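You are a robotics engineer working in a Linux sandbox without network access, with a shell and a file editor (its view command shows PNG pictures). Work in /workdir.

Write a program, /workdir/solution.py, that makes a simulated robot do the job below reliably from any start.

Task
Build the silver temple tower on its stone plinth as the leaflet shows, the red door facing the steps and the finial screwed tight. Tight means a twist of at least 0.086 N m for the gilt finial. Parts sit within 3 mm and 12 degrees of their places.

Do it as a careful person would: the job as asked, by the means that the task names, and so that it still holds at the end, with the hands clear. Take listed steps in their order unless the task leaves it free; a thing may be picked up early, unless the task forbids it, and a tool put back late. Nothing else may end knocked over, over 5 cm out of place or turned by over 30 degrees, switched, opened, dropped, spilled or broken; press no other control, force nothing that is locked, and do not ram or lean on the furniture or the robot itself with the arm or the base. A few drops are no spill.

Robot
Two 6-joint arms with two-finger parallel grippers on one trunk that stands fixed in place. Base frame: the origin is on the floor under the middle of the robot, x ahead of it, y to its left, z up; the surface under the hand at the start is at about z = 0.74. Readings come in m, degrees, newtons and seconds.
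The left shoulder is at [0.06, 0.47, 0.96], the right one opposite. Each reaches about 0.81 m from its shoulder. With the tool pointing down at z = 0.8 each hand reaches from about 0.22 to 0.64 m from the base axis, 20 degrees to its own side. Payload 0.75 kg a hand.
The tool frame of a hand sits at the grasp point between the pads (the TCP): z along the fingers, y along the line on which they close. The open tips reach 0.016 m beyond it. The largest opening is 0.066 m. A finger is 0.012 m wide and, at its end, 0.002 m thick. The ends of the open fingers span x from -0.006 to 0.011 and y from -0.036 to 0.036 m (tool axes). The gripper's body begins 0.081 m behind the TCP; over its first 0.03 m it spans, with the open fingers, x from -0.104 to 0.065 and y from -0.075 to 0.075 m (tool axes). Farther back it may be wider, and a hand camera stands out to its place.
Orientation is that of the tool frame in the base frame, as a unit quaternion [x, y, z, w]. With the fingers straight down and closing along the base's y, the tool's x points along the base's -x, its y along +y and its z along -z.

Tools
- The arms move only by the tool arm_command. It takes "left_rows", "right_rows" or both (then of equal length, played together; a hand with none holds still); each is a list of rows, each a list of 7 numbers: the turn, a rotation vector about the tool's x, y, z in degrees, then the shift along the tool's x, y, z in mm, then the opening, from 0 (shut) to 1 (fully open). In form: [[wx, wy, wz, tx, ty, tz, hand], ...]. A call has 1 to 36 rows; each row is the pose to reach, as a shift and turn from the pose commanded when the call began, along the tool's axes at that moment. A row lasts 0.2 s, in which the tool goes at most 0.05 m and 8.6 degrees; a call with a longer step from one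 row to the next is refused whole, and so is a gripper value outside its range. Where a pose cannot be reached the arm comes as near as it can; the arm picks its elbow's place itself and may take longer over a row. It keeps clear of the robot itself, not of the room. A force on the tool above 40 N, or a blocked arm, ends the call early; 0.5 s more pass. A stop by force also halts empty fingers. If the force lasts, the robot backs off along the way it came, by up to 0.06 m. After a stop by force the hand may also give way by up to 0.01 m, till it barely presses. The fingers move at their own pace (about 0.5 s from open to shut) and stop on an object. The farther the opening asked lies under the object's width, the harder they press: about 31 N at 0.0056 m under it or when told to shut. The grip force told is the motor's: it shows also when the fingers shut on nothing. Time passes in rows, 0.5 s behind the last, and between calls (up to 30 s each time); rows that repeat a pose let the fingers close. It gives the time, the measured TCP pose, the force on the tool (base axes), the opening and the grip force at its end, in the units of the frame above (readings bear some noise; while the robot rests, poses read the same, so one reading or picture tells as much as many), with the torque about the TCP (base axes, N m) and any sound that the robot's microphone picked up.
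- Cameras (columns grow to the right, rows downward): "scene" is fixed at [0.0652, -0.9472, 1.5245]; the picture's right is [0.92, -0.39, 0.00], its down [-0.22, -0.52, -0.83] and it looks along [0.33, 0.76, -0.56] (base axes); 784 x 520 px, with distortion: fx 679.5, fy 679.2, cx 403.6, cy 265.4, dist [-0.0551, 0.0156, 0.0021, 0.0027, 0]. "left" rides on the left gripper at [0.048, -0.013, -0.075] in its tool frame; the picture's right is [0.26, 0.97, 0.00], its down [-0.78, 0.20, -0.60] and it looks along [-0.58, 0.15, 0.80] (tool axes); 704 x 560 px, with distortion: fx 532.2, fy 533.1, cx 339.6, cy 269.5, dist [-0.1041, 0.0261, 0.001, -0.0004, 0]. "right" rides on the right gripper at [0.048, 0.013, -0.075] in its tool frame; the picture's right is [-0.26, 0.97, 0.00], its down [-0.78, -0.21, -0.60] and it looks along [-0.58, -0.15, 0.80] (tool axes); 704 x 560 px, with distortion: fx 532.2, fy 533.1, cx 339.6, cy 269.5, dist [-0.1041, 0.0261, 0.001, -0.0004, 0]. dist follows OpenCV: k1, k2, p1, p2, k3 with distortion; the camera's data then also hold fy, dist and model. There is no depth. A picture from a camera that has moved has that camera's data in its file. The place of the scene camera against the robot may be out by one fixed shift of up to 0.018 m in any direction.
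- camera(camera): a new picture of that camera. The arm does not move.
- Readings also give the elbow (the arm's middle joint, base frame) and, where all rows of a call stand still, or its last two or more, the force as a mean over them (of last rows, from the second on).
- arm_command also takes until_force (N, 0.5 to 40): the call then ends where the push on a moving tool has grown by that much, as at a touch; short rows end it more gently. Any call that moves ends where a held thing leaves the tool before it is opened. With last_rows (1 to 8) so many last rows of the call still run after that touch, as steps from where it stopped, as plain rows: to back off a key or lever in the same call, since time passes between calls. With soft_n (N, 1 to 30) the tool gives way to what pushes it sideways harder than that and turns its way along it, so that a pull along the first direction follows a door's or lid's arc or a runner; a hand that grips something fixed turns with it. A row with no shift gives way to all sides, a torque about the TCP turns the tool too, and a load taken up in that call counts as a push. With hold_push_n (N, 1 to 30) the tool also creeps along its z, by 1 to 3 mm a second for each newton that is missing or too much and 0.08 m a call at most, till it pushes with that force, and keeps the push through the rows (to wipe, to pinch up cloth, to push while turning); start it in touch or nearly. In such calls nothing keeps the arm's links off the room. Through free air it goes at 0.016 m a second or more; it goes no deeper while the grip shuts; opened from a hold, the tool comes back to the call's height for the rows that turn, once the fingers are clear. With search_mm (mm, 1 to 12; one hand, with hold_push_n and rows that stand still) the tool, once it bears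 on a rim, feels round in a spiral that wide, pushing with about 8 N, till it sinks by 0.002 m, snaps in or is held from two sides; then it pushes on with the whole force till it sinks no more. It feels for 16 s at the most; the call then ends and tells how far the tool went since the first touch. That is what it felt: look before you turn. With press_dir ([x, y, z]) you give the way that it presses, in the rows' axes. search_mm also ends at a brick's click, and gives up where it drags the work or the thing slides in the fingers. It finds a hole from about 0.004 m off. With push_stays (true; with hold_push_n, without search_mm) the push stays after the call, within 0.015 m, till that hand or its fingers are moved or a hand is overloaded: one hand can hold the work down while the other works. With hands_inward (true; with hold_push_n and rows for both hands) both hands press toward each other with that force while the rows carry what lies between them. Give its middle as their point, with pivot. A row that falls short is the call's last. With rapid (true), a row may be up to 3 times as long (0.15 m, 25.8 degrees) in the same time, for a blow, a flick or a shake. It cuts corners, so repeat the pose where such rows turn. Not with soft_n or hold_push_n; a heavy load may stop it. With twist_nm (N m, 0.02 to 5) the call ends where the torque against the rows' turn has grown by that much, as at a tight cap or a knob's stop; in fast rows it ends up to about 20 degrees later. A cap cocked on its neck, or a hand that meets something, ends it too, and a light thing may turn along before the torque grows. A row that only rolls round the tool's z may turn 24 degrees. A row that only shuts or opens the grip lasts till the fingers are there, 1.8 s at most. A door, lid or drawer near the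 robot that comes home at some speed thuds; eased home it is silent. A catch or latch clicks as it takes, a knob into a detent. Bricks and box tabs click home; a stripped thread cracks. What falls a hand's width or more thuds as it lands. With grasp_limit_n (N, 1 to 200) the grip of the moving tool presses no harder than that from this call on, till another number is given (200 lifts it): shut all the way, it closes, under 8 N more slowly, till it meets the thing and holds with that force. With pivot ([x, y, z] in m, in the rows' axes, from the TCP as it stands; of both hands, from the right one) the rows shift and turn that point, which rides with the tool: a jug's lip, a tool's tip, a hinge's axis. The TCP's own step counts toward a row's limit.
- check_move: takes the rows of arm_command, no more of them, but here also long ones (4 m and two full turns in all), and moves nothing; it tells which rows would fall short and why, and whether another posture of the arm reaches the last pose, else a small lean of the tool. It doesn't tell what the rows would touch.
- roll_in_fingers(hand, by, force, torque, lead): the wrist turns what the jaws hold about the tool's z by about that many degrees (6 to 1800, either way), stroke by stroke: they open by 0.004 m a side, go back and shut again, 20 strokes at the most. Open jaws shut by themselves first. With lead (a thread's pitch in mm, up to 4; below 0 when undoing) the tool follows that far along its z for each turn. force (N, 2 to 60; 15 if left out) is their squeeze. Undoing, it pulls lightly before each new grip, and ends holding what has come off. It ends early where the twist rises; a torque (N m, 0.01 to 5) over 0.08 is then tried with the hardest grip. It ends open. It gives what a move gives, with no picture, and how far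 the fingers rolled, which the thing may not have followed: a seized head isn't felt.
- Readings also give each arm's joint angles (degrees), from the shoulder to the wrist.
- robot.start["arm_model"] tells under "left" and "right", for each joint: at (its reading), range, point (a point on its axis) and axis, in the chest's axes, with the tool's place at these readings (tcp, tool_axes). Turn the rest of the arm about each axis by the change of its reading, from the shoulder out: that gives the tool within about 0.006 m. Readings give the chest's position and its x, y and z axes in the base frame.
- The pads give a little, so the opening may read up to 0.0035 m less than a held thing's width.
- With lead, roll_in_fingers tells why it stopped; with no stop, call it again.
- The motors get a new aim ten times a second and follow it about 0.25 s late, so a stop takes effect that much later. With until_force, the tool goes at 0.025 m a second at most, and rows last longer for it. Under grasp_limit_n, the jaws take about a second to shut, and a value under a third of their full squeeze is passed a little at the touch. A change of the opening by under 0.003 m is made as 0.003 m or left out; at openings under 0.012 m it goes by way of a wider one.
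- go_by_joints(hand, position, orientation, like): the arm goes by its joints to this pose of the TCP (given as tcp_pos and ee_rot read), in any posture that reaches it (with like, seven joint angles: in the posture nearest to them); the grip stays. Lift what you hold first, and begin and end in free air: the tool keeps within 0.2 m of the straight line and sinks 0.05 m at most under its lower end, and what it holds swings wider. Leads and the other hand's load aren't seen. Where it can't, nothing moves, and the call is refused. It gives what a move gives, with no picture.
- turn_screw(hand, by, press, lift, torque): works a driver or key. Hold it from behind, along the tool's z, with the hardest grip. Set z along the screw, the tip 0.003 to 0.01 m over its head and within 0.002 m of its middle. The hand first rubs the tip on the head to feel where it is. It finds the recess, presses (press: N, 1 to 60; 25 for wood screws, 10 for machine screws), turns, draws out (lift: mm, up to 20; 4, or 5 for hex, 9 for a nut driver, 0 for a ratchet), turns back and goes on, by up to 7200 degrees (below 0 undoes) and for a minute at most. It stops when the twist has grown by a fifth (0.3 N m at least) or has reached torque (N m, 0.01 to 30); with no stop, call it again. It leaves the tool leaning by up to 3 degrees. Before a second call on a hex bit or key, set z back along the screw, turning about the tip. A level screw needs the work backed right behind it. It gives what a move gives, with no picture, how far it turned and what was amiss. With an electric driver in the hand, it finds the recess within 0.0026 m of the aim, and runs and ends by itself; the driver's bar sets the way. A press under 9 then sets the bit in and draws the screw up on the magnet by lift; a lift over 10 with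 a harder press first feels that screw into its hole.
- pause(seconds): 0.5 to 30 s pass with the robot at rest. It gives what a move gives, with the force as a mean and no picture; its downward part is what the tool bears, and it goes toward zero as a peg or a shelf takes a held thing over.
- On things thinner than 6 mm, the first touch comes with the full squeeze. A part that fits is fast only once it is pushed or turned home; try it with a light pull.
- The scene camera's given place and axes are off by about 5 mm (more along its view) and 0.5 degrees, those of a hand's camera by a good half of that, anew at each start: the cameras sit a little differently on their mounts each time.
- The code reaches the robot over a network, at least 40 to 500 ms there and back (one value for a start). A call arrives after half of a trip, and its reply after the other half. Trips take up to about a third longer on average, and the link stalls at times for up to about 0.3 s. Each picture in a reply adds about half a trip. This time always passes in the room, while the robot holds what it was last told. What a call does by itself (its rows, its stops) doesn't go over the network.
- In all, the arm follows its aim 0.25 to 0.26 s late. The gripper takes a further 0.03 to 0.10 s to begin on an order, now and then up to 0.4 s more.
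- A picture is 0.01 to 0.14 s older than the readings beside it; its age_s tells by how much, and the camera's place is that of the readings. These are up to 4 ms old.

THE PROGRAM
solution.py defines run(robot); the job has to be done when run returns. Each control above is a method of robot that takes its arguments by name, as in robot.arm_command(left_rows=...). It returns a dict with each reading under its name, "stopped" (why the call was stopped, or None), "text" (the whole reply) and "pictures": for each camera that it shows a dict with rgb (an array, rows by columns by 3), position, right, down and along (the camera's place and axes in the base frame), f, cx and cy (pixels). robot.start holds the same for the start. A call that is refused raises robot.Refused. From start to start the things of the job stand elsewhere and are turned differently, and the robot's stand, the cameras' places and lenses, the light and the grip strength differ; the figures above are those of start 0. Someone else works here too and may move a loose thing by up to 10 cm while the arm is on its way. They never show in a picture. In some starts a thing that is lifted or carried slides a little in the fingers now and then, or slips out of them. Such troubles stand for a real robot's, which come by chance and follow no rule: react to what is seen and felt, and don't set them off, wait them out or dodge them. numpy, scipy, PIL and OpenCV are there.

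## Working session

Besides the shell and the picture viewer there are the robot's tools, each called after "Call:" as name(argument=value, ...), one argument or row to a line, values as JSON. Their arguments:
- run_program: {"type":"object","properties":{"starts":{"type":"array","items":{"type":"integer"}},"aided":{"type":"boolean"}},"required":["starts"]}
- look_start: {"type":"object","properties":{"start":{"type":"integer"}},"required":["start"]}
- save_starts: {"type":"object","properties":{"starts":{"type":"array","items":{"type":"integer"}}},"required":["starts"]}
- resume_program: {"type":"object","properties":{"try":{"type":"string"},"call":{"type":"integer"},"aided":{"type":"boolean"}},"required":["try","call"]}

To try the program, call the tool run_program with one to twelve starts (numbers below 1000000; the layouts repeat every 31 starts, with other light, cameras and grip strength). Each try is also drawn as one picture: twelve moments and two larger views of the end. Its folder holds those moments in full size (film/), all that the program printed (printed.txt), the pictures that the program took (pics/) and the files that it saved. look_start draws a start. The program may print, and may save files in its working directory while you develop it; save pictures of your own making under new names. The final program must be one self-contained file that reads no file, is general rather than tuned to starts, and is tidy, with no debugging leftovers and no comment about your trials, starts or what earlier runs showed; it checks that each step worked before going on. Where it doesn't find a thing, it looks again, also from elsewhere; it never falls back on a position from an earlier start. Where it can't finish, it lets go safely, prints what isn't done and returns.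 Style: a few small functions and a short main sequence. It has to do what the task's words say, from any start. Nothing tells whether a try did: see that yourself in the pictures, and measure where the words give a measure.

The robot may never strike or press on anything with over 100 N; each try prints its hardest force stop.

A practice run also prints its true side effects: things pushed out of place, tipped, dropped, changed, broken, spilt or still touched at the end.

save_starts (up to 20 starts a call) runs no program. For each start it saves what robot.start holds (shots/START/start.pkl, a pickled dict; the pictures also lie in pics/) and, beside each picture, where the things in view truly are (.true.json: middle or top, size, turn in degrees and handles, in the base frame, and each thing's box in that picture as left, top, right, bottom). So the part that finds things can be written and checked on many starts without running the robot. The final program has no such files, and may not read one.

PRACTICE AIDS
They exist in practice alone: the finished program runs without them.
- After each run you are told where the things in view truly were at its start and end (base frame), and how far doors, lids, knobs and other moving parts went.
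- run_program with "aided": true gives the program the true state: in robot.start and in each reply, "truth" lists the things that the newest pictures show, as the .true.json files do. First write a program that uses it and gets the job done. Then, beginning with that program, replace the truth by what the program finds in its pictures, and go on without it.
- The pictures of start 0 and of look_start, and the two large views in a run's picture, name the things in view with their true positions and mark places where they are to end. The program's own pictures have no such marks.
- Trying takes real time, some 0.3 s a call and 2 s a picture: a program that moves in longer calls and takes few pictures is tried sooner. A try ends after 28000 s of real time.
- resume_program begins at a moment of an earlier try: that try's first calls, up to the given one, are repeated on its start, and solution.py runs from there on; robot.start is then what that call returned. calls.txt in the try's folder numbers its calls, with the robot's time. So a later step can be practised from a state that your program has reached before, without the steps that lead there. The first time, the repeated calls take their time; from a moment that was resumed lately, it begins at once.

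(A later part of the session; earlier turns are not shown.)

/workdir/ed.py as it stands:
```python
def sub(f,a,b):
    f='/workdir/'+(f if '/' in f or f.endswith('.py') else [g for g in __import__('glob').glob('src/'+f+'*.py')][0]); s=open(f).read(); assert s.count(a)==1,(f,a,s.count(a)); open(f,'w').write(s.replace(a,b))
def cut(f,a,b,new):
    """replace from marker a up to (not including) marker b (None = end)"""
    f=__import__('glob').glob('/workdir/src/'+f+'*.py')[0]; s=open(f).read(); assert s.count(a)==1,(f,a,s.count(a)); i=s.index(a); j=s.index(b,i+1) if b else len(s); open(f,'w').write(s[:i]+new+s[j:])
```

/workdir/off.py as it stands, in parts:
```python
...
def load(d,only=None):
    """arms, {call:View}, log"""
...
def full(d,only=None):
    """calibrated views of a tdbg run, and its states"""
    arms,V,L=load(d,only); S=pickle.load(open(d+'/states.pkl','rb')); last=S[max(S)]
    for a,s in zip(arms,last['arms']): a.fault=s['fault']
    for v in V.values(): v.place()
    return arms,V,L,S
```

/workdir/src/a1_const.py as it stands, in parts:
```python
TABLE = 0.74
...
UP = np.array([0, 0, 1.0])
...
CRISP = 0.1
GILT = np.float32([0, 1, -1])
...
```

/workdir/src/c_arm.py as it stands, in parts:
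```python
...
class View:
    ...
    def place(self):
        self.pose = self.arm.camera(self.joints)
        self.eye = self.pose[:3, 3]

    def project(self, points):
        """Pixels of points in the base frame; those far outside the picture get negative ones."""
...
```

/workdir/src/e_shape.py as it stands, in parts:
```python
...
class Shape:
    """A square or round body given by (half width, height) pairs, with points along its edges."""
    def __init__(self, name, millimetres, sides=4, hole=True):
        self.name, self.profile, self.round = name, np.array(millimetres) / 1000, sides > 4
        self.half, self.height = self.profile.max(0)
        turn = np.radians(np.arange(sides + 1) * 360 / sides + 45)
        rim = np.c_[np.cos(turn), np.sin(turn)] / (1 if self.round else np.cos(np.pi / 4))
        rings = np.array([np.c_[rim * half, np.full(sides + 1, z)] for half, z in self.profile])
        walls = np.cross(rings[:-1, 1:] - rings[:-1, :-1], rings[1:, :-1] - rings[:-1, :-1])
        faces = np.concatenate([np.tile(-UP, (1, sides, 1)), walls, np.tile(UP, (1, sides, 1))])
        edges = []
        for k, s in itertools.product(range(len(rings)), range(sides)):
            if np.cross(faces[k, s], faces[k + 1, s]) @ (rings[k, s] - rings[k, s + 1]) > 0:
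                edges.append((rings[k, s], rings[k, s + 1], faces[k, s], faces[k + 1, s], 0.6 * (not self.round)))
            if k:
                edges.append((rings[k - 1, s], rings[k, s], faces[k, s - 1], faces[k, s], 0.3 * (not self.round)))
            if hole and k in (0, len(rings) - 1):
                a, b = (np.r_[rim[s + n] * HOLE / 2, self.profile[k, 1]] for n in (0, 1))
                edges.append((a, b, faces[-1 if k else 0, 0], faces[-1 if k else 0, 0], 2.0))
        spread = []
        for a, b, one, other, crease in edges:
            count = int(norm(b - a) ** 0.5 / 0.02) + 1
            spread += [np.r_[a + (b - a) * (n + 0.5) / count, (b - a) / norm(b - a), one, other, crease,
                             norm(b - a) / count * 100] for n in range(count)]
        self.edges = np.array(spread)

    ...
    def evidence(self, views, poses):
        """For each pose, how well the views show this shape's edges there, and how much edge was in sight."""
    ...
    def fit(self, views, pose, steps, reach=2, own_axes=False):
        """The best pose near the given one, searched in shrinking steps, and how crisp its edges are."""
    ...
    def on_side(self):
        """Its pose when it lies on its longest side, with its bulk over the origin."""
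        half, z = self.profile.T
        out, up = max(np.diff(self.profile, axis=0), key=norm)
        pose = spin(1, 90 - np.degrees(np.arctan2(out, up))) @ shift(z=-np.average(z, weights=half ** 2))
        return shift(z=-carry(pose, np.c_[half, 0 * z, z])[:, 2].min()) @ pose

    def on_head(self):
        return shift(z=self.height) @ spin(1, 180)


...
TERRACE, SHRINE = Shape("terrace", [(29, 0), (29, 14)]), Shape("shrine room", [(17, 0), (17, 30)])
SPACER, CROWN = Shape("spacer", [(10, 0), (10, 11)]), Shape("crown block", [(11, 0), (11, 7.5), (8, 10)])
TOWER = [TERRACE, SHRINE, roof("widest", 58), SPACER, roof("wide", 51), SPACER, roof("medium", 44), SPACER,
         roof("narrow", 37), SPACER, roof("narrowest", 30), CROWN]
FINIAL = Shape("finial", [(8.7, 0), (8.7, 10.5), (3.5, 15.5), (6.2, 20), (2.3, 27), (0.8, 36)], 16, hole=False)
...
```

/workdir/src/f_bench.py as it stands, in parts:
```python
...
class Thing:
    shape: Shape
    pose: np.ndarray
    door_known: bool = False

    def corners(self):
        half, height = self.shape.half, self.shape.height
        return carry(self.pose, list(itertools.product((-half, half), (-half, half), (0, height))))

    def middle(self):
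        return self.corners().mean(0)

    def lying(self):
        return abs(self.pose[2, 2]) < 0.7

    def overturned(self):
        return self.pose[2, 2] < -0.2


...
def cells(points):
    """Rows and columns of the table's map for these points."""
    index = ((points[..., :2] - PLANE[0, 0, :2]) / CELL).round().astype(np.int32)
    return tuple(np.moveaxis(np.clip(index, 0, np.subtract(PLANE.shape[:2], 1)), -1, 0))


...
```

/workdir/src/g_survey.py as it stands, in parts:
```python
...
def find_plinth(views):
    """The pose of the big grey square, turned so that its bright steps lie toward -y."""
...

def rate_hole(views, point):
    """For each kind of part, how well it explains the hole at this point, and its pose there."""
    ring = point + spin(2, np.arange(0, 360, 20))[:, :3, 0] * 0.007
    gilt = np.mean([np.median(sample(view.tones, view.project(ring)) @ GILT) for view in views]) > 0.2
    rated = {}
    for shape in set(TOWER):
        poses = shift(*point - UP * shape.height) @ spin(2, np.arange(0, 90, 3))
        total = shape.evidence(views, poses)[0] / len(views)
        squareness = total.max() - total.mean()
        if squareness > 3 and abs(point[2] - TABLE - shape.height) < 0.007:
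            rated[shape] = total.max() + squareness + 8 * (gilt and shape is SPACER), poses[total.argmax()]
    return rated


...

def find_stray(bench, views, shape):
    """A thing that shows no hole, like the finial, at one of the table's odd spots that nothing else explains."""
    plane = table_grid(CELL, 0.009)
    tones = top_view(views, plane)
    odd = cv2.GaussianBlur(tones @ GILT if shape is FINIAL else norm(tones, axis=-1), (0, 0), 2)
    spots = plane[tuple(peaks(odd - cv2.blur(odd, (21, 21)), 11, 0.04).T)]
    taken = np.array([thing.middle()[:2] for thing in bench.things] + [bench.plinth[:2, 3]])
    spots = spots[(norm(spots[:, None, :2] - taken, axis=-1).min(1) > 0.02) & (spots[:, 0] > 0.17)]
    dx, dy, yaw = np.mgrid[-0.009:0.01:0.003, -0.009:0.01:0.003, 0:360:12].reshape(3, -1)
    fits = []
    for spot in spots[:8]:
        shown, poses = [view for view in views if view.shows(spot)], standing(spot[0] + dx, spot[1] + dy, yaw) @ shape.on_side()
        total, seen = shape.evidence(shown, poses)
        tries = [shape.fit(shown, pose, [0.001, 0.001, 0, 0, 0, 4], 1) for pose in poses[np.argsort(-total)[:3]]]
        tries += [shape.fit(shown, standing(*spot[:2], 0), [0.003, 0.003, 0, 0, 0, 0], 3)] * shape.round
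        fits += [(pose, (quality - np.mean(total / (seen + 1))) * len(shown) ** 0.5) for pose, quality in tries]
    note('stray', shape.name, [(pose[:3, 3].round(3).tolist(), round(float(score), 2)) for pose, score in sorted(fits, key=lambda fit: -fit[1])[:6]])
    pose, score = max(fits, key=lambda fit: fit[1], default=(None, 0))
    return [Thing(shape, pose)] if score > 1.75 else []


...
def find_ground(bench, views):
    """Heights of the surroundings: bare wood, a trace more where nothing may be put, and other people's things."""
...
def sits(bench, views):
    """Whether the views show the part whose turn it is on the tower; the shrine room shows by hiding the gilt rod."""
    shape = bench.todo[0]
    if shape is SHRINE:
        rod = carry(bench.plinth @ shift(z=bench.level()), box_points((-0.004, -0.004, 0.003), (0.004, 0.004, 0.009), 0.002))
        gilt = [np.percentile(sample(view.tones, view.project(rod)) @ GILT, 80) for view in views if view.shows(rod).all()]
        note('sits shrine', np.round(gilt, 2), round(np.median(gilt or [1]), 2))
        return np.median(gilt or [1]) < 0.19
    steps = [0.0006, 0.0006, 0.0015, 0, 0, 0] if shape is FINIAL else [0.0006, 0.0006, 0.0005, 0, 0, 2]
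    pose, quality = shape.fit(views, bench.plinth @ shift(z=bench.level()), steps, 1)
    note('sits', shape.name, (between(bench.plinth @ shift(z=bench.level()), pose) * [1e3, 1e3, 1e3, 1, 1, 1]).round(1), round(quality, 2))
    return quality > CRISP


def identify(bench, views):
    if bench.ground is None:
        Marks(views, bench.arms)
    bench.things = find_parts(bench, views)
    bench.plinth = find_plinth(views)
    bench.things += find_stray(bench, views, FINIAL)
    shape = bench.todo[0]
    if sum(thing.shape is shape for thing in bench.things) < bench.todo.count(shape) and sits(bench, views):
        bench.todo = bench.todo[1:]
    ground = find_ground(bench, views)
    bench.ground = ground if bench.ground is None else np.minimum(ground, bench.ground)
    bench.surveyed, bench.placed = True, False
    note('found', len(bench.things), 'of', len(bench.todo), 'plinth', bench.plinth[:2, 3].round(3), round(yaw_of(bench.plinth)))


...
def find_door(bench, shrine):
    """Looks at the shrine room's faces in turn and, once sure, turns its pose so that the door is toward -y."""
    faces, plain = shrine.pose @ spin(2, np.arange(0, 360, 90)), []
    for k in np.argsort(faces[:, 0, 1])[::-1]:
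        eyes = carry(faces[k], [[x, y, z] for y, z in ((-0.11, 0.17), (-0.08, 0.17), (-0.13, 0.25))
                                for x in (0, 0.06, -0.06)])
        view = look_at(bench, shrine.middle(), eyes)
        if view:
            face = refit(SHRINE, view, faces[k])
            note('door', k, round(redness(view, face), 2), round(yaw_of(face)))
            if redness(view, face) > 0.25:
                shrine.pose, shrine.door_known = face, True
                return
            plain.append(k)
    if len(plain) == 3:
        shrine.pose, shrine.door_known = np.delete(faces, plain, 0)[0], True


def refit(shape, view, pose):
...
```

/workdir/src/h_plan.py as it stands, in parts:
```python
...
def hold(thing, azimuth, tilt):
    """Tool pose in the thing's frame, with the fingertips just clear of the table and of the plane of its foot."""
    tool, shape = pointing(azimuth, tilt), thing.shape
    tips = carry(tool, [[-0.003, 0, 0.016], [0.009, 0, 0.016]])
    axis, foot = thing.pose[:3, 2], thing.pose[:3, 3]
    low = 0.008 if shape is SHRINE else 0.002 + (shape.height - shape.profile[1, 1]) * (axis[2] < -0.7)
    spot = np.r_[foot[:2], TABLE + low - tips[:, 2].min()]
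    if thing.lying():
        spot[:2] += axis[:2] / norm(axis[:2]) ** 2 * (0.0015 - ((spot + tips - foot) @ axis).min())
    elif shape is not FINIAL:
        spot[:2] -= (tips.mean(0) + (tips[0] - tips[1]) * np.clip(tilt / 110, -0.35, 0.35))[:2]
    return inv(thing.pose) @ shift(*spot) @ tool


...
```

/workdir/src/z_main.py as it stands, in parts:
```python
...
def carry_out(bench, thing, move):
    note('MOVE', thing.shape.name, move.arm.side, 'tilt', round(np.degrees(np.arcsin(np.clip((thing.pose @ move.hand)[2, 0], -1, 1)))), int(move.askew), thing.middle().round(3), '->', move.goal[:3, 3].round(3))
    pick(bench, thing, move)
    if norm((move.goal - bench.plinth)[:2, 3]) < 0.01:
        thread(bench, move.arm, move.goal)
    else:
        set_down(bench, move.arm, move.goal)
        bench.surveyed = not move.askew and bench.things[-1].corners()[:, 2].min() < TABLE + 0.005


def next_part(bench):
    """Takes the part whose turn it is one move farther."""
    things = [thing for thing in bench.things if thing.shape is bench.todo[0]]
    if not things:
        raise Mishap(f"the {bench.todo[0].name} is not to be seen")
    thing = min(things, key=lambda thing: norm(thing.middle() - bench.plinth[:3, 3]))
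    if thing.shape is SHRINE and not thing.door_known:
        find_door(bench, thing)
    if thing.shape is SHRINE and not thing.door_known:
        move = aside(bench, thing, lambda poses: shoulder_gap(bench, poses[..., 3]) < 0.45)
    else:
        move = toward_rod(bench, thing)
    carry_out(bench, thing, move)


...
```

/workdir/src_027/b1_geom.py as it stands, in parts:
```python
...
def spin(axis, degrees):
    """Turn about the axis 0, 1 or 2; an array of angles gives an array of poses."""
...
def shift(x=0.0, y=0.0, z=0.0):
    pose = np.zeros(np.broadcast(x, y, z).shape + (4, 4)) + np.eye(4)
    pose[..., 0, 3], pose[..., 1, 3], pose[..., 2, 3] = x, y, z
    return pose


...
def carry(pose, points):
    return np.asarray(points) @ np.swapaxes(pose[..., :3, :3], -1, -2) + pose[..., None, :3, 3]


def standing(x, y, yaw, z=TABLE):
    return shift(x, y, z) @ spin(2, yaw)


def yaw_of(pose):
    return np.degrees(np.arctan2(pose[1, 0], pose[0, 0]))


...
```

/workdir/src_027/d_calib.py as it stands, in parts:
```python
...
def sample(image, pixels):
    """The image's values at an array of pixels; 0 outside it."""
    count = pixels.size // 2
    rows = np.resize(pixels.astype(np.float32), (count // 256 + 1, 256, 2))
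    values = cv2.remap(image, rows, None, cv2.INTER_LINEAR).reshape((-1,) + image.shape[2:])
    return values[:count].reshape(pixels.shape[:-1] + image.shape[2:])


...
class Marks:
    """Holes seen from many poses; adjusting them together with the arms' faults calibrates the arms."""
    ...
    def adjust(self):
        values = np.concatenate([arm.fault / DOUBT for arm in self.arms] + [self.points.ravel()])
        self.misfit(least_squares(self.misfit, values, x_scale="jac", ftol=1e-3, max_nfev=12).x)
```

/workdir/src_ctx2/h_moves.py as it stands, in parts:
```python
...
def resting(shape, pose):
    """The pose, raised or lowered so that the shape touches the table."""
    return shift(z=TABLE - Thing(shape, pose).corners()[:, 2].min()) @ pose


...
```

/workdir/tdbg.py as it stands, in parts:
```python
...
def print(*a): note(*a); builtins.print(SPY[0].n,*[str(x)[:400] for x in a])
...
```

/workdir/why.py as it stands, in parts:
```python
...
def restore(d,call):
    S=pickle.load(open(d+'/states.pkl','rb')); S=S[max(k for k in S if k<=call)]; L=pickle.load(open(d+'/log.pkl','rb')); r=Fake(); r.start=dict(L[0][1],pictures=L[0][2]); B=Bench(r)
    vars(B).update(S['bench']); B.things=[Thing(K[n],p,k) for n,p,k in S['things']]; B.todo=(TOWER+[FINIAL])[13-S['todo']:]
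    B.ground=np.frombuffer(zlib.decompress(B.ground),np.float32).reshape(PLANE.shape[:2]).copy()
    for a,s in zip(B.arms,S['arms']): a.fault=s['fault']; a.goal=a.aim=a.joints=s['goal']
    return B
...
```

```bash
cd /workdir; cat > p4.py <<'EOF'
from ed import *
sub('e_', 'Shape("crown block", [(11, 0), (11, 7.5), (8, 10)])', 'Shape("crown block", [(8, 0), (11, 2.5), (11, 7.5), (8, 10)])')
sub('e_', '''        self.half, self.height = self.profile.max(0)
''', '''        (self.half, self.height), self.outline = self.profile.max(0), np.insert(self.profile, 1, 0, axis=1)
''')
sub('e_', "carry(pose, np.c_[half, 0 * z, z])", "carry(pose, self.outline)")
sub('f_', '''    door_known: bool = False
''', '''    door_known: bool = False
    sure: bool = True
''')
sub('h_', '''    low = 0.008 if shape is SHRINE else 0.002 + (shape.height - shape.profile[1, 1]) * (axis[2] < -0.7)
    spot = np.r_[foot[:2], TABLE + low - tips[:, 2].min()]
''', '''    widest = carry(thing.pose, shape.outline[shape.outline[:, 0] == shape.half])[:, 2].min()
    spot = np.r_[foot[:2], max(widest, TABLE + (0.008 if shape is SHRINE else 0.002)) - tips[:, 2].min()]
''')
cut('g_', 'def rate_hole(', 'def find_stray(', '''def bevelled(views, point):
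    """Whether the hole at this point has the wide mouth of a part's underside."""
    rings = point + spin(2, np.arange(0, 360, 10))[:, :3, 0] * np.reshape([0, 0.0052, 0.0075], (3, 1, 1))
    middle, mouth, face = np.swapaxes([sample(view.tones, view.project(rings)) for view in views], 0, 1)
    face = np.median(face, 1, keepdims=True)
    return np.median(norm(mouth - face, axis=-1).mean(1) / norm(middle - face, axis=-1).mean(1)) > 0.095


def rate_hole(bench, views, point):
    """For each kind of part, how well it explains the hole at this point, and its pose there.

    A part that has got there unseen may be upside down.
    """
    ring = point + spin(2, np.arange(0, 360, 20))[:, :3, 0] * 0.007
    gilt = np.mean([np.median(sample(view.tones, view.project(ring)) @ GILT) for view in views]) > 0.2
    upright = bench.ground is None or any(
        thing.sure and thing.pose[2, 2] > 0.7 and norm((thing.middle() - point)[:2]) < 0.004 for thing in bench.things)
    doubts = {False: 0} if upright else {False: 4, True: 0} if bevelled(views, point) else {False: 0, True: 4}
    rated = {}
    for shape, flipped in itertools.product(set(TOWER), doubts):
        poses = shift(*point - UP * shape.height) @ spin(2, np.arange(0, 90, 3)) @ shape.resting(flipped)
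        total = shape.evidence(views, poses)[0] / len(views)
        squareness = total.max() - total.mean()
        score = total.max() + squareness + 8 * (gilt and shape is SPACER) - doubts[flipped]
        if squareness > 3 and abs(point[2] - TABLE - shape.height) < 0.007 and score > rated.get(shape, [0])[0]:
            rated[shape] = score, yaw_of(poses[total.argmax()]), flipped
    return rated


def find_parts(bench, views):
    """The parts that stand on the table, found by their holes; the first time they also refine the calibration."""
    marks, wanted = Marks(views), bench.todo[:-1]
    seen_in = [[view for view, known, _ in marks.sightings if mark in known] for mark in range(len(marks.points))]
    rated = [rate_hole(bench, seen, point) if len(seen) > 1 else {} for seen, point in zip(seen_in, marks.points)]
    scores = np.array([[rates.get(shape, [0])[0] for rates in rated] for shape in wanted]).reshape(-1, len(rated))
    best = np.array([max(rates.values(), default=[0])[0] for rates in rated])
    scores *= (scores > best - 6) & (scores > 15)
    found = [(wanted[part], mark) for part, mark in zip(*linear_sum_assignment(-scores)) if scores[part, mark]]
    if bench.ground is None:
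        for shape, mark in found:
            marks.height[mark], marks.doubt[mark] = TABLE + shape.height, 0.0007
        marks.arms = bench.arms
        marks.adjust()
        for view in views:
            view.place()
    things = []
    for shape, mark in found:
        _, yaw, flipped = rated[mark][shape]
        pose = standing(*marks.points[mark, :2], yaw) @ shape.resting(flipped)
        things.append(Thing(shape, shape.fit(seen_in[mark], pose, [0.0005, 0.0005, 0, 0, 0, 2], 1)[0]))
    return things


''')
sub('e_', '''    def on_head(self):
        return shift(z=self.height) @ spin(1, 180)
''', '''    def resting(self, flipped):
        """Its pose when it stands at the origin, on its foot or on its head."""
        return shift(z=self.height * flipped) @ spin(0, 180 * flipped)
''')
sub('g_', '''    spots = spots[(norm(spots[:, None, :2] - taken, axis=-1).min(1) > 0.02) & (spots[:, 0] > 0.17)]
''', '''    bare = True if bench.ground is None else bench.ground[cells(spots)] < TABLE + 0.01
    spots = spots[(norm(spots[:, None, :2] - taken, axis=-1).min(1) > 0.02) & (spots[:, 0] > 0.17) & bare]
''')
cut('g_', 'def identify(', '    ground = find_ground(', '''def missing(bench):
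    """The kinds of things that are still to be built in but are not known to be on the table."""
    return [shape for shape in dict.fromkeys(bench.todo)
            if sum(thing.shape is shape for thing in bench.things) < bench.todo.count(shape)]


def identify(bench, views):
    if bench.ground is None:
        Marks(views, bench.arms)
    bench.things = find_parts(bench, views)
    bench.plinth = find_plinth(views)
    for shape in missing(bench):
        bench.things += find_stray(bench, views, shape)
    if bench.todo[0] in missing(bench) and sits(bench, views):
        bench.todo = bench.todo[1:]
''')
sub('g_', "return [Thing(shape, pose)] if score > 1.75 else []", "return [Thing(shape, pose)] if score > 1.95 else []")
sub('g_', '''    return quality > CRISP


def missing''', '''    return quality > 0.25


def missing''')
sub('z_', '''        bench.surveyed = not move.askew and bench.things[-1].corners()[:, 2].min() < TABLE + 0.005
''', '''        if move.askew or (thing.pose[2, 2] < 0.7 and thing.shape is not FINIAL):
            bench.things[-1].sure = bench.surveyed = False
''')
sub('z_', '''    if thing.shape is SHRINE and not thing.door_known:
        find_door(bench, thing)
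    if thing.shape is SHRINE and not thing.door_known:
''', '''    if thing.shape is SHRINE and thing.pose[2, 2] > 0.7 and not (thing.door_known or find_door(bench, thing)):
''')
sub('g_', '''                shrine.pose, shrine.door_known = face, True
                return
''', '''                shrine.pose, shrine.door_known = face, True
                return True
''')
sub('g_', '''        shrine.pose, shrine.door_known = np.delete(faces, plain, 0)[0], True
''', '''        shrine.pose, shrine.door_known = np.delete(faces, plain, 0)[0], True
    return shrine.door_known
''')
EOF
python3 p4.py; cat > f7.py <<'EOF'
from why import *
for d in sys.argv[1:]:
    L=pickle.load(open(d+'/log.pkl','rb')); S=pickle.load(open(d+'/states.pkl','rb')); c0=max(S)
    cams=[l[1] for l in L[1:] if l[0]=='camera' and l[2]['camera']!='scene']
    arms,V,L,S=full(d,only=cams[-18:]); vs=list(V.values()); B=restore(d,c0)
    print(d,'expected',[(t.shape.name,t.middle()[:2].round(2).tolist(),round(t.pose[2,2],1)) for t in B.things if t.pose[2,2]<.9])
    sol.note=lambda *a: a[0]=='stray' and print('   ',a[1],a[2][0],[x[1] for x in a[2] if norm(np.subtract(x[0],a[2][0][0]))>.05][:1])
    t0=time.time(); identify(B,vs)
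    print('    %.0fs'%(time.time()-t0),len(B.things),[(t.shape.name,t.middle()[:2].round(2).tolist(),round(t.pose[2,2],1)) for t in B.things if t.pose[2,2]<.9],flush=True)
EOF
ls -d runs/028_* | xargs -n3 -P2 python3 f7.py 2>&1 | sed 's/np.float64//g'
```

```text
runs/028_start186 expected [('finial', [0.47, -0.09], (0.0)), ('spacer', [0.34, -0.11], (-0.6)), ('spacer', [0.55, 0.18], (0.0)), ('wide roof', [0.56, -0.25], (-0.6))]
    spacer ([0.373, -0.037, 0.75], 1.62) [1.55]
    finial ([0.449, -0.092, 0.749], 3.83) [1.86]
    36s 12 [('spacer', [0.34, -0.11], (-1.0)), ('wide roof', [0.53, -0.24], (-1.0)), ('finial', [0.47, -0.09], (0.0))]
runs/028_start189 expected [('finial', [0.26, 0.12], (0.0)), ('shrine room', [0.47, 0.11], (0.0)), ('spacer', [0.32, -0.01], (-0.6)), ('wide roof', [0.34, -0.31], (-0.6))]
    shrine room ([0.348, 0.159, 0.757], 2.0) [1.85]
    finial ([0.273, 0.132, 0.749], 2.66) [1.94]
    46s 13 [('spacer', [0.32, -0.01], (-1.0)), ('wide roof', [0.34, -0.35], (-1.0)), ('shrine room', [0.35, 0.14], (0.0)), ('finial', [0.26, 0.12], (0.0))]
runs/028_start187 expected [('finial', [0.5, 0.28], (0.0)), ('shrine room', [0.57, 0.28], (0.0)), ('spacer', [0.32, 0.34], (-0.6)), ('narrowest roof', [0.55, 0.18], (-0.1)), ('wide roof', [0.36, -0.16], (-0.6))]
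    shrine room ([0.454, -0.112, 0.757], 2.6) [2.05]
    finial ([0.487, 0.262, 0.749], 2.83) [0.87]
    36s 13 [('wide roof', [0.37, -0.17], (-1.0)), ('spacer', [0.32, 0.33], (-1.0)), ('narrowest roof', [0.52, 0.18], (-1.0)), ('shrine room', [0.47, -0.11], (0.0)), ('finial', [0.5, 0.28], (0.0))]
runs/028_start190 expected [('finial', [0.27, 0.08], (0.0)), ('terrace', [0.58, -0.2], (-0.6)), ('shrine room', [0.37, 0.1], (0.0)), ('spacer', [0.45, -0.16], (-0.6)), ('spacer', [0.57, 0.25], (0.0)), ('wide roof', [0.38, -0.23], (-0.6))]
    shrine room ([0.361, -0.191, 0.757], 1.89) [1.87]
    spacer ([0.351, -0.2, 0.75], 2.35) [2.31]
    finial ([0.265, 0.063, 0.749], 3.32) [1.94]
    45s 12 [('terrace', [0.56, -0.2], (-1.0)), ('wide roof', [0.36, -0.22], (-1.0)), ('spacer', [0.45, -0.17], (-1.0)), ('spacer', [0.35, -0.19], (0.0)), ('finial', [0.27, 0.08], (0.0))]
runs/028_start188 expected [('finial', [0.24, -0.08], (0.0)), ('terrace', [0.42, -0.08], (-0.6)), ('spacer', [0.44, -0.16], (-0.6)), ('spacer', [0.47, 0.36], (0.0)), ('crown block', [0.26, -0.24], (-0.6)), ('narrow roof', [0.39, -0.24], (-0.6))]
    spacer ([0.389, -0.094, 0.75], 3.22) [2.07]
    finial ([0.255, -0.078, 0.749], 3.0) [2.0]
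    37s 13 [('terrace', [0.42, -0.1], (-1.0)), ('spacer', [0.44, -0.16], (-1.0)), ('narrow roof', [0.4, -0.26], (-1.0)), ('crown block', [0.27, -0.24], (-1.0)), ('spacer', [0.39, -0.09], (0.0)), ('finial', [0.24, -0.08], (0.0))]
runs/028_start191 expected [('finial', [0.43, -0.26], (0.0)), ('spacer', [0.35, 0.24], (-0.6)), ('spacer', [0.47, -0.07], (0.0)), ('narrowest roof', [0.37, -0.14], (-0.1)), ('wide roof', [0.53, -0.21], (-0.6))]
    spacer ([0.475, -0.072, 0.75], 4.11) [1.56]
    finial ([0.418, -0.243, 0.749], 2.85) [1.27]
    34s 13 [('wide roof', [0.53, -0.25], (-1.0)), ('spacer', [0.35, 0.23], (-1.0)), ('narrowest roof', [0.37, -0.17], (-1.0)), ('spacer', [0.47, -0.07], (0.0)), ('finial', [0.43, -0.26], (0.0))]
```

```bash
cd /workdir && ls && wc -l src/*.py
```

```text
__pycache__
an1.py
an2.py
an3.py
base.py
benchfor.py
build.sh
cal.pkl
calpics.pkl
cam.py
col.py
cr.py
cr2.py
dbg.py
dr.py
e1.py
e2.py
e3.py
e4.py
e_1.py
e_2.py
ed.py
exp.py
f1.py
f2.py
f3.py
f4.py
f5.py
f6.py
f7.py
fing.py
g1.py
g2.py
ground
lg.py
lint.py
meas.py
mont.py
notes.txt
o1.py
o10.py
o11.py
o12.py
o13.py
o14.py
o15.py
o16.py
o17.py
o18.py
o2.py
o3.py
o4.py
o5.py
o6.py
o7.py
o8.py
o9.py
off.py
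optsurvey.py
p1.py
p2.py
p3.py
p4.py
pics
plantest.py
plot.py
pnp.pkl
ps.sh
pt.sh
res.sh
rows.pkl
runs
shots
show.py
solution.py
src
src_025
src_027
src_ctx2
st.py
start0
sv.pkl
t1.py
t2.py
t3.py
t4.py
t5.py
tdbg.py
tr.py
tt.py
v
vis1.py
why.py
x1.py
x2.py
x3.py
x4.py
x5.py
x6.py
x7.py
x8.py
   16 src/a0_head.py
   28 src/a1_const.py
   78 src/b1_geom.py
   21 src/b2_hand.py
  200 src/c_arm.py
   91 src/d_calib.py
   93 src/e_shape.py
  142 src/f_bench.py
  238 src/g_survey.py
  127 src/h_plan.py
   72 src/i_moves.py
   94 src/j_tower.py
   58 src/k_finial.py
   87 src/l_plinth.py
  105 src/z_main.py
 1450 total
```

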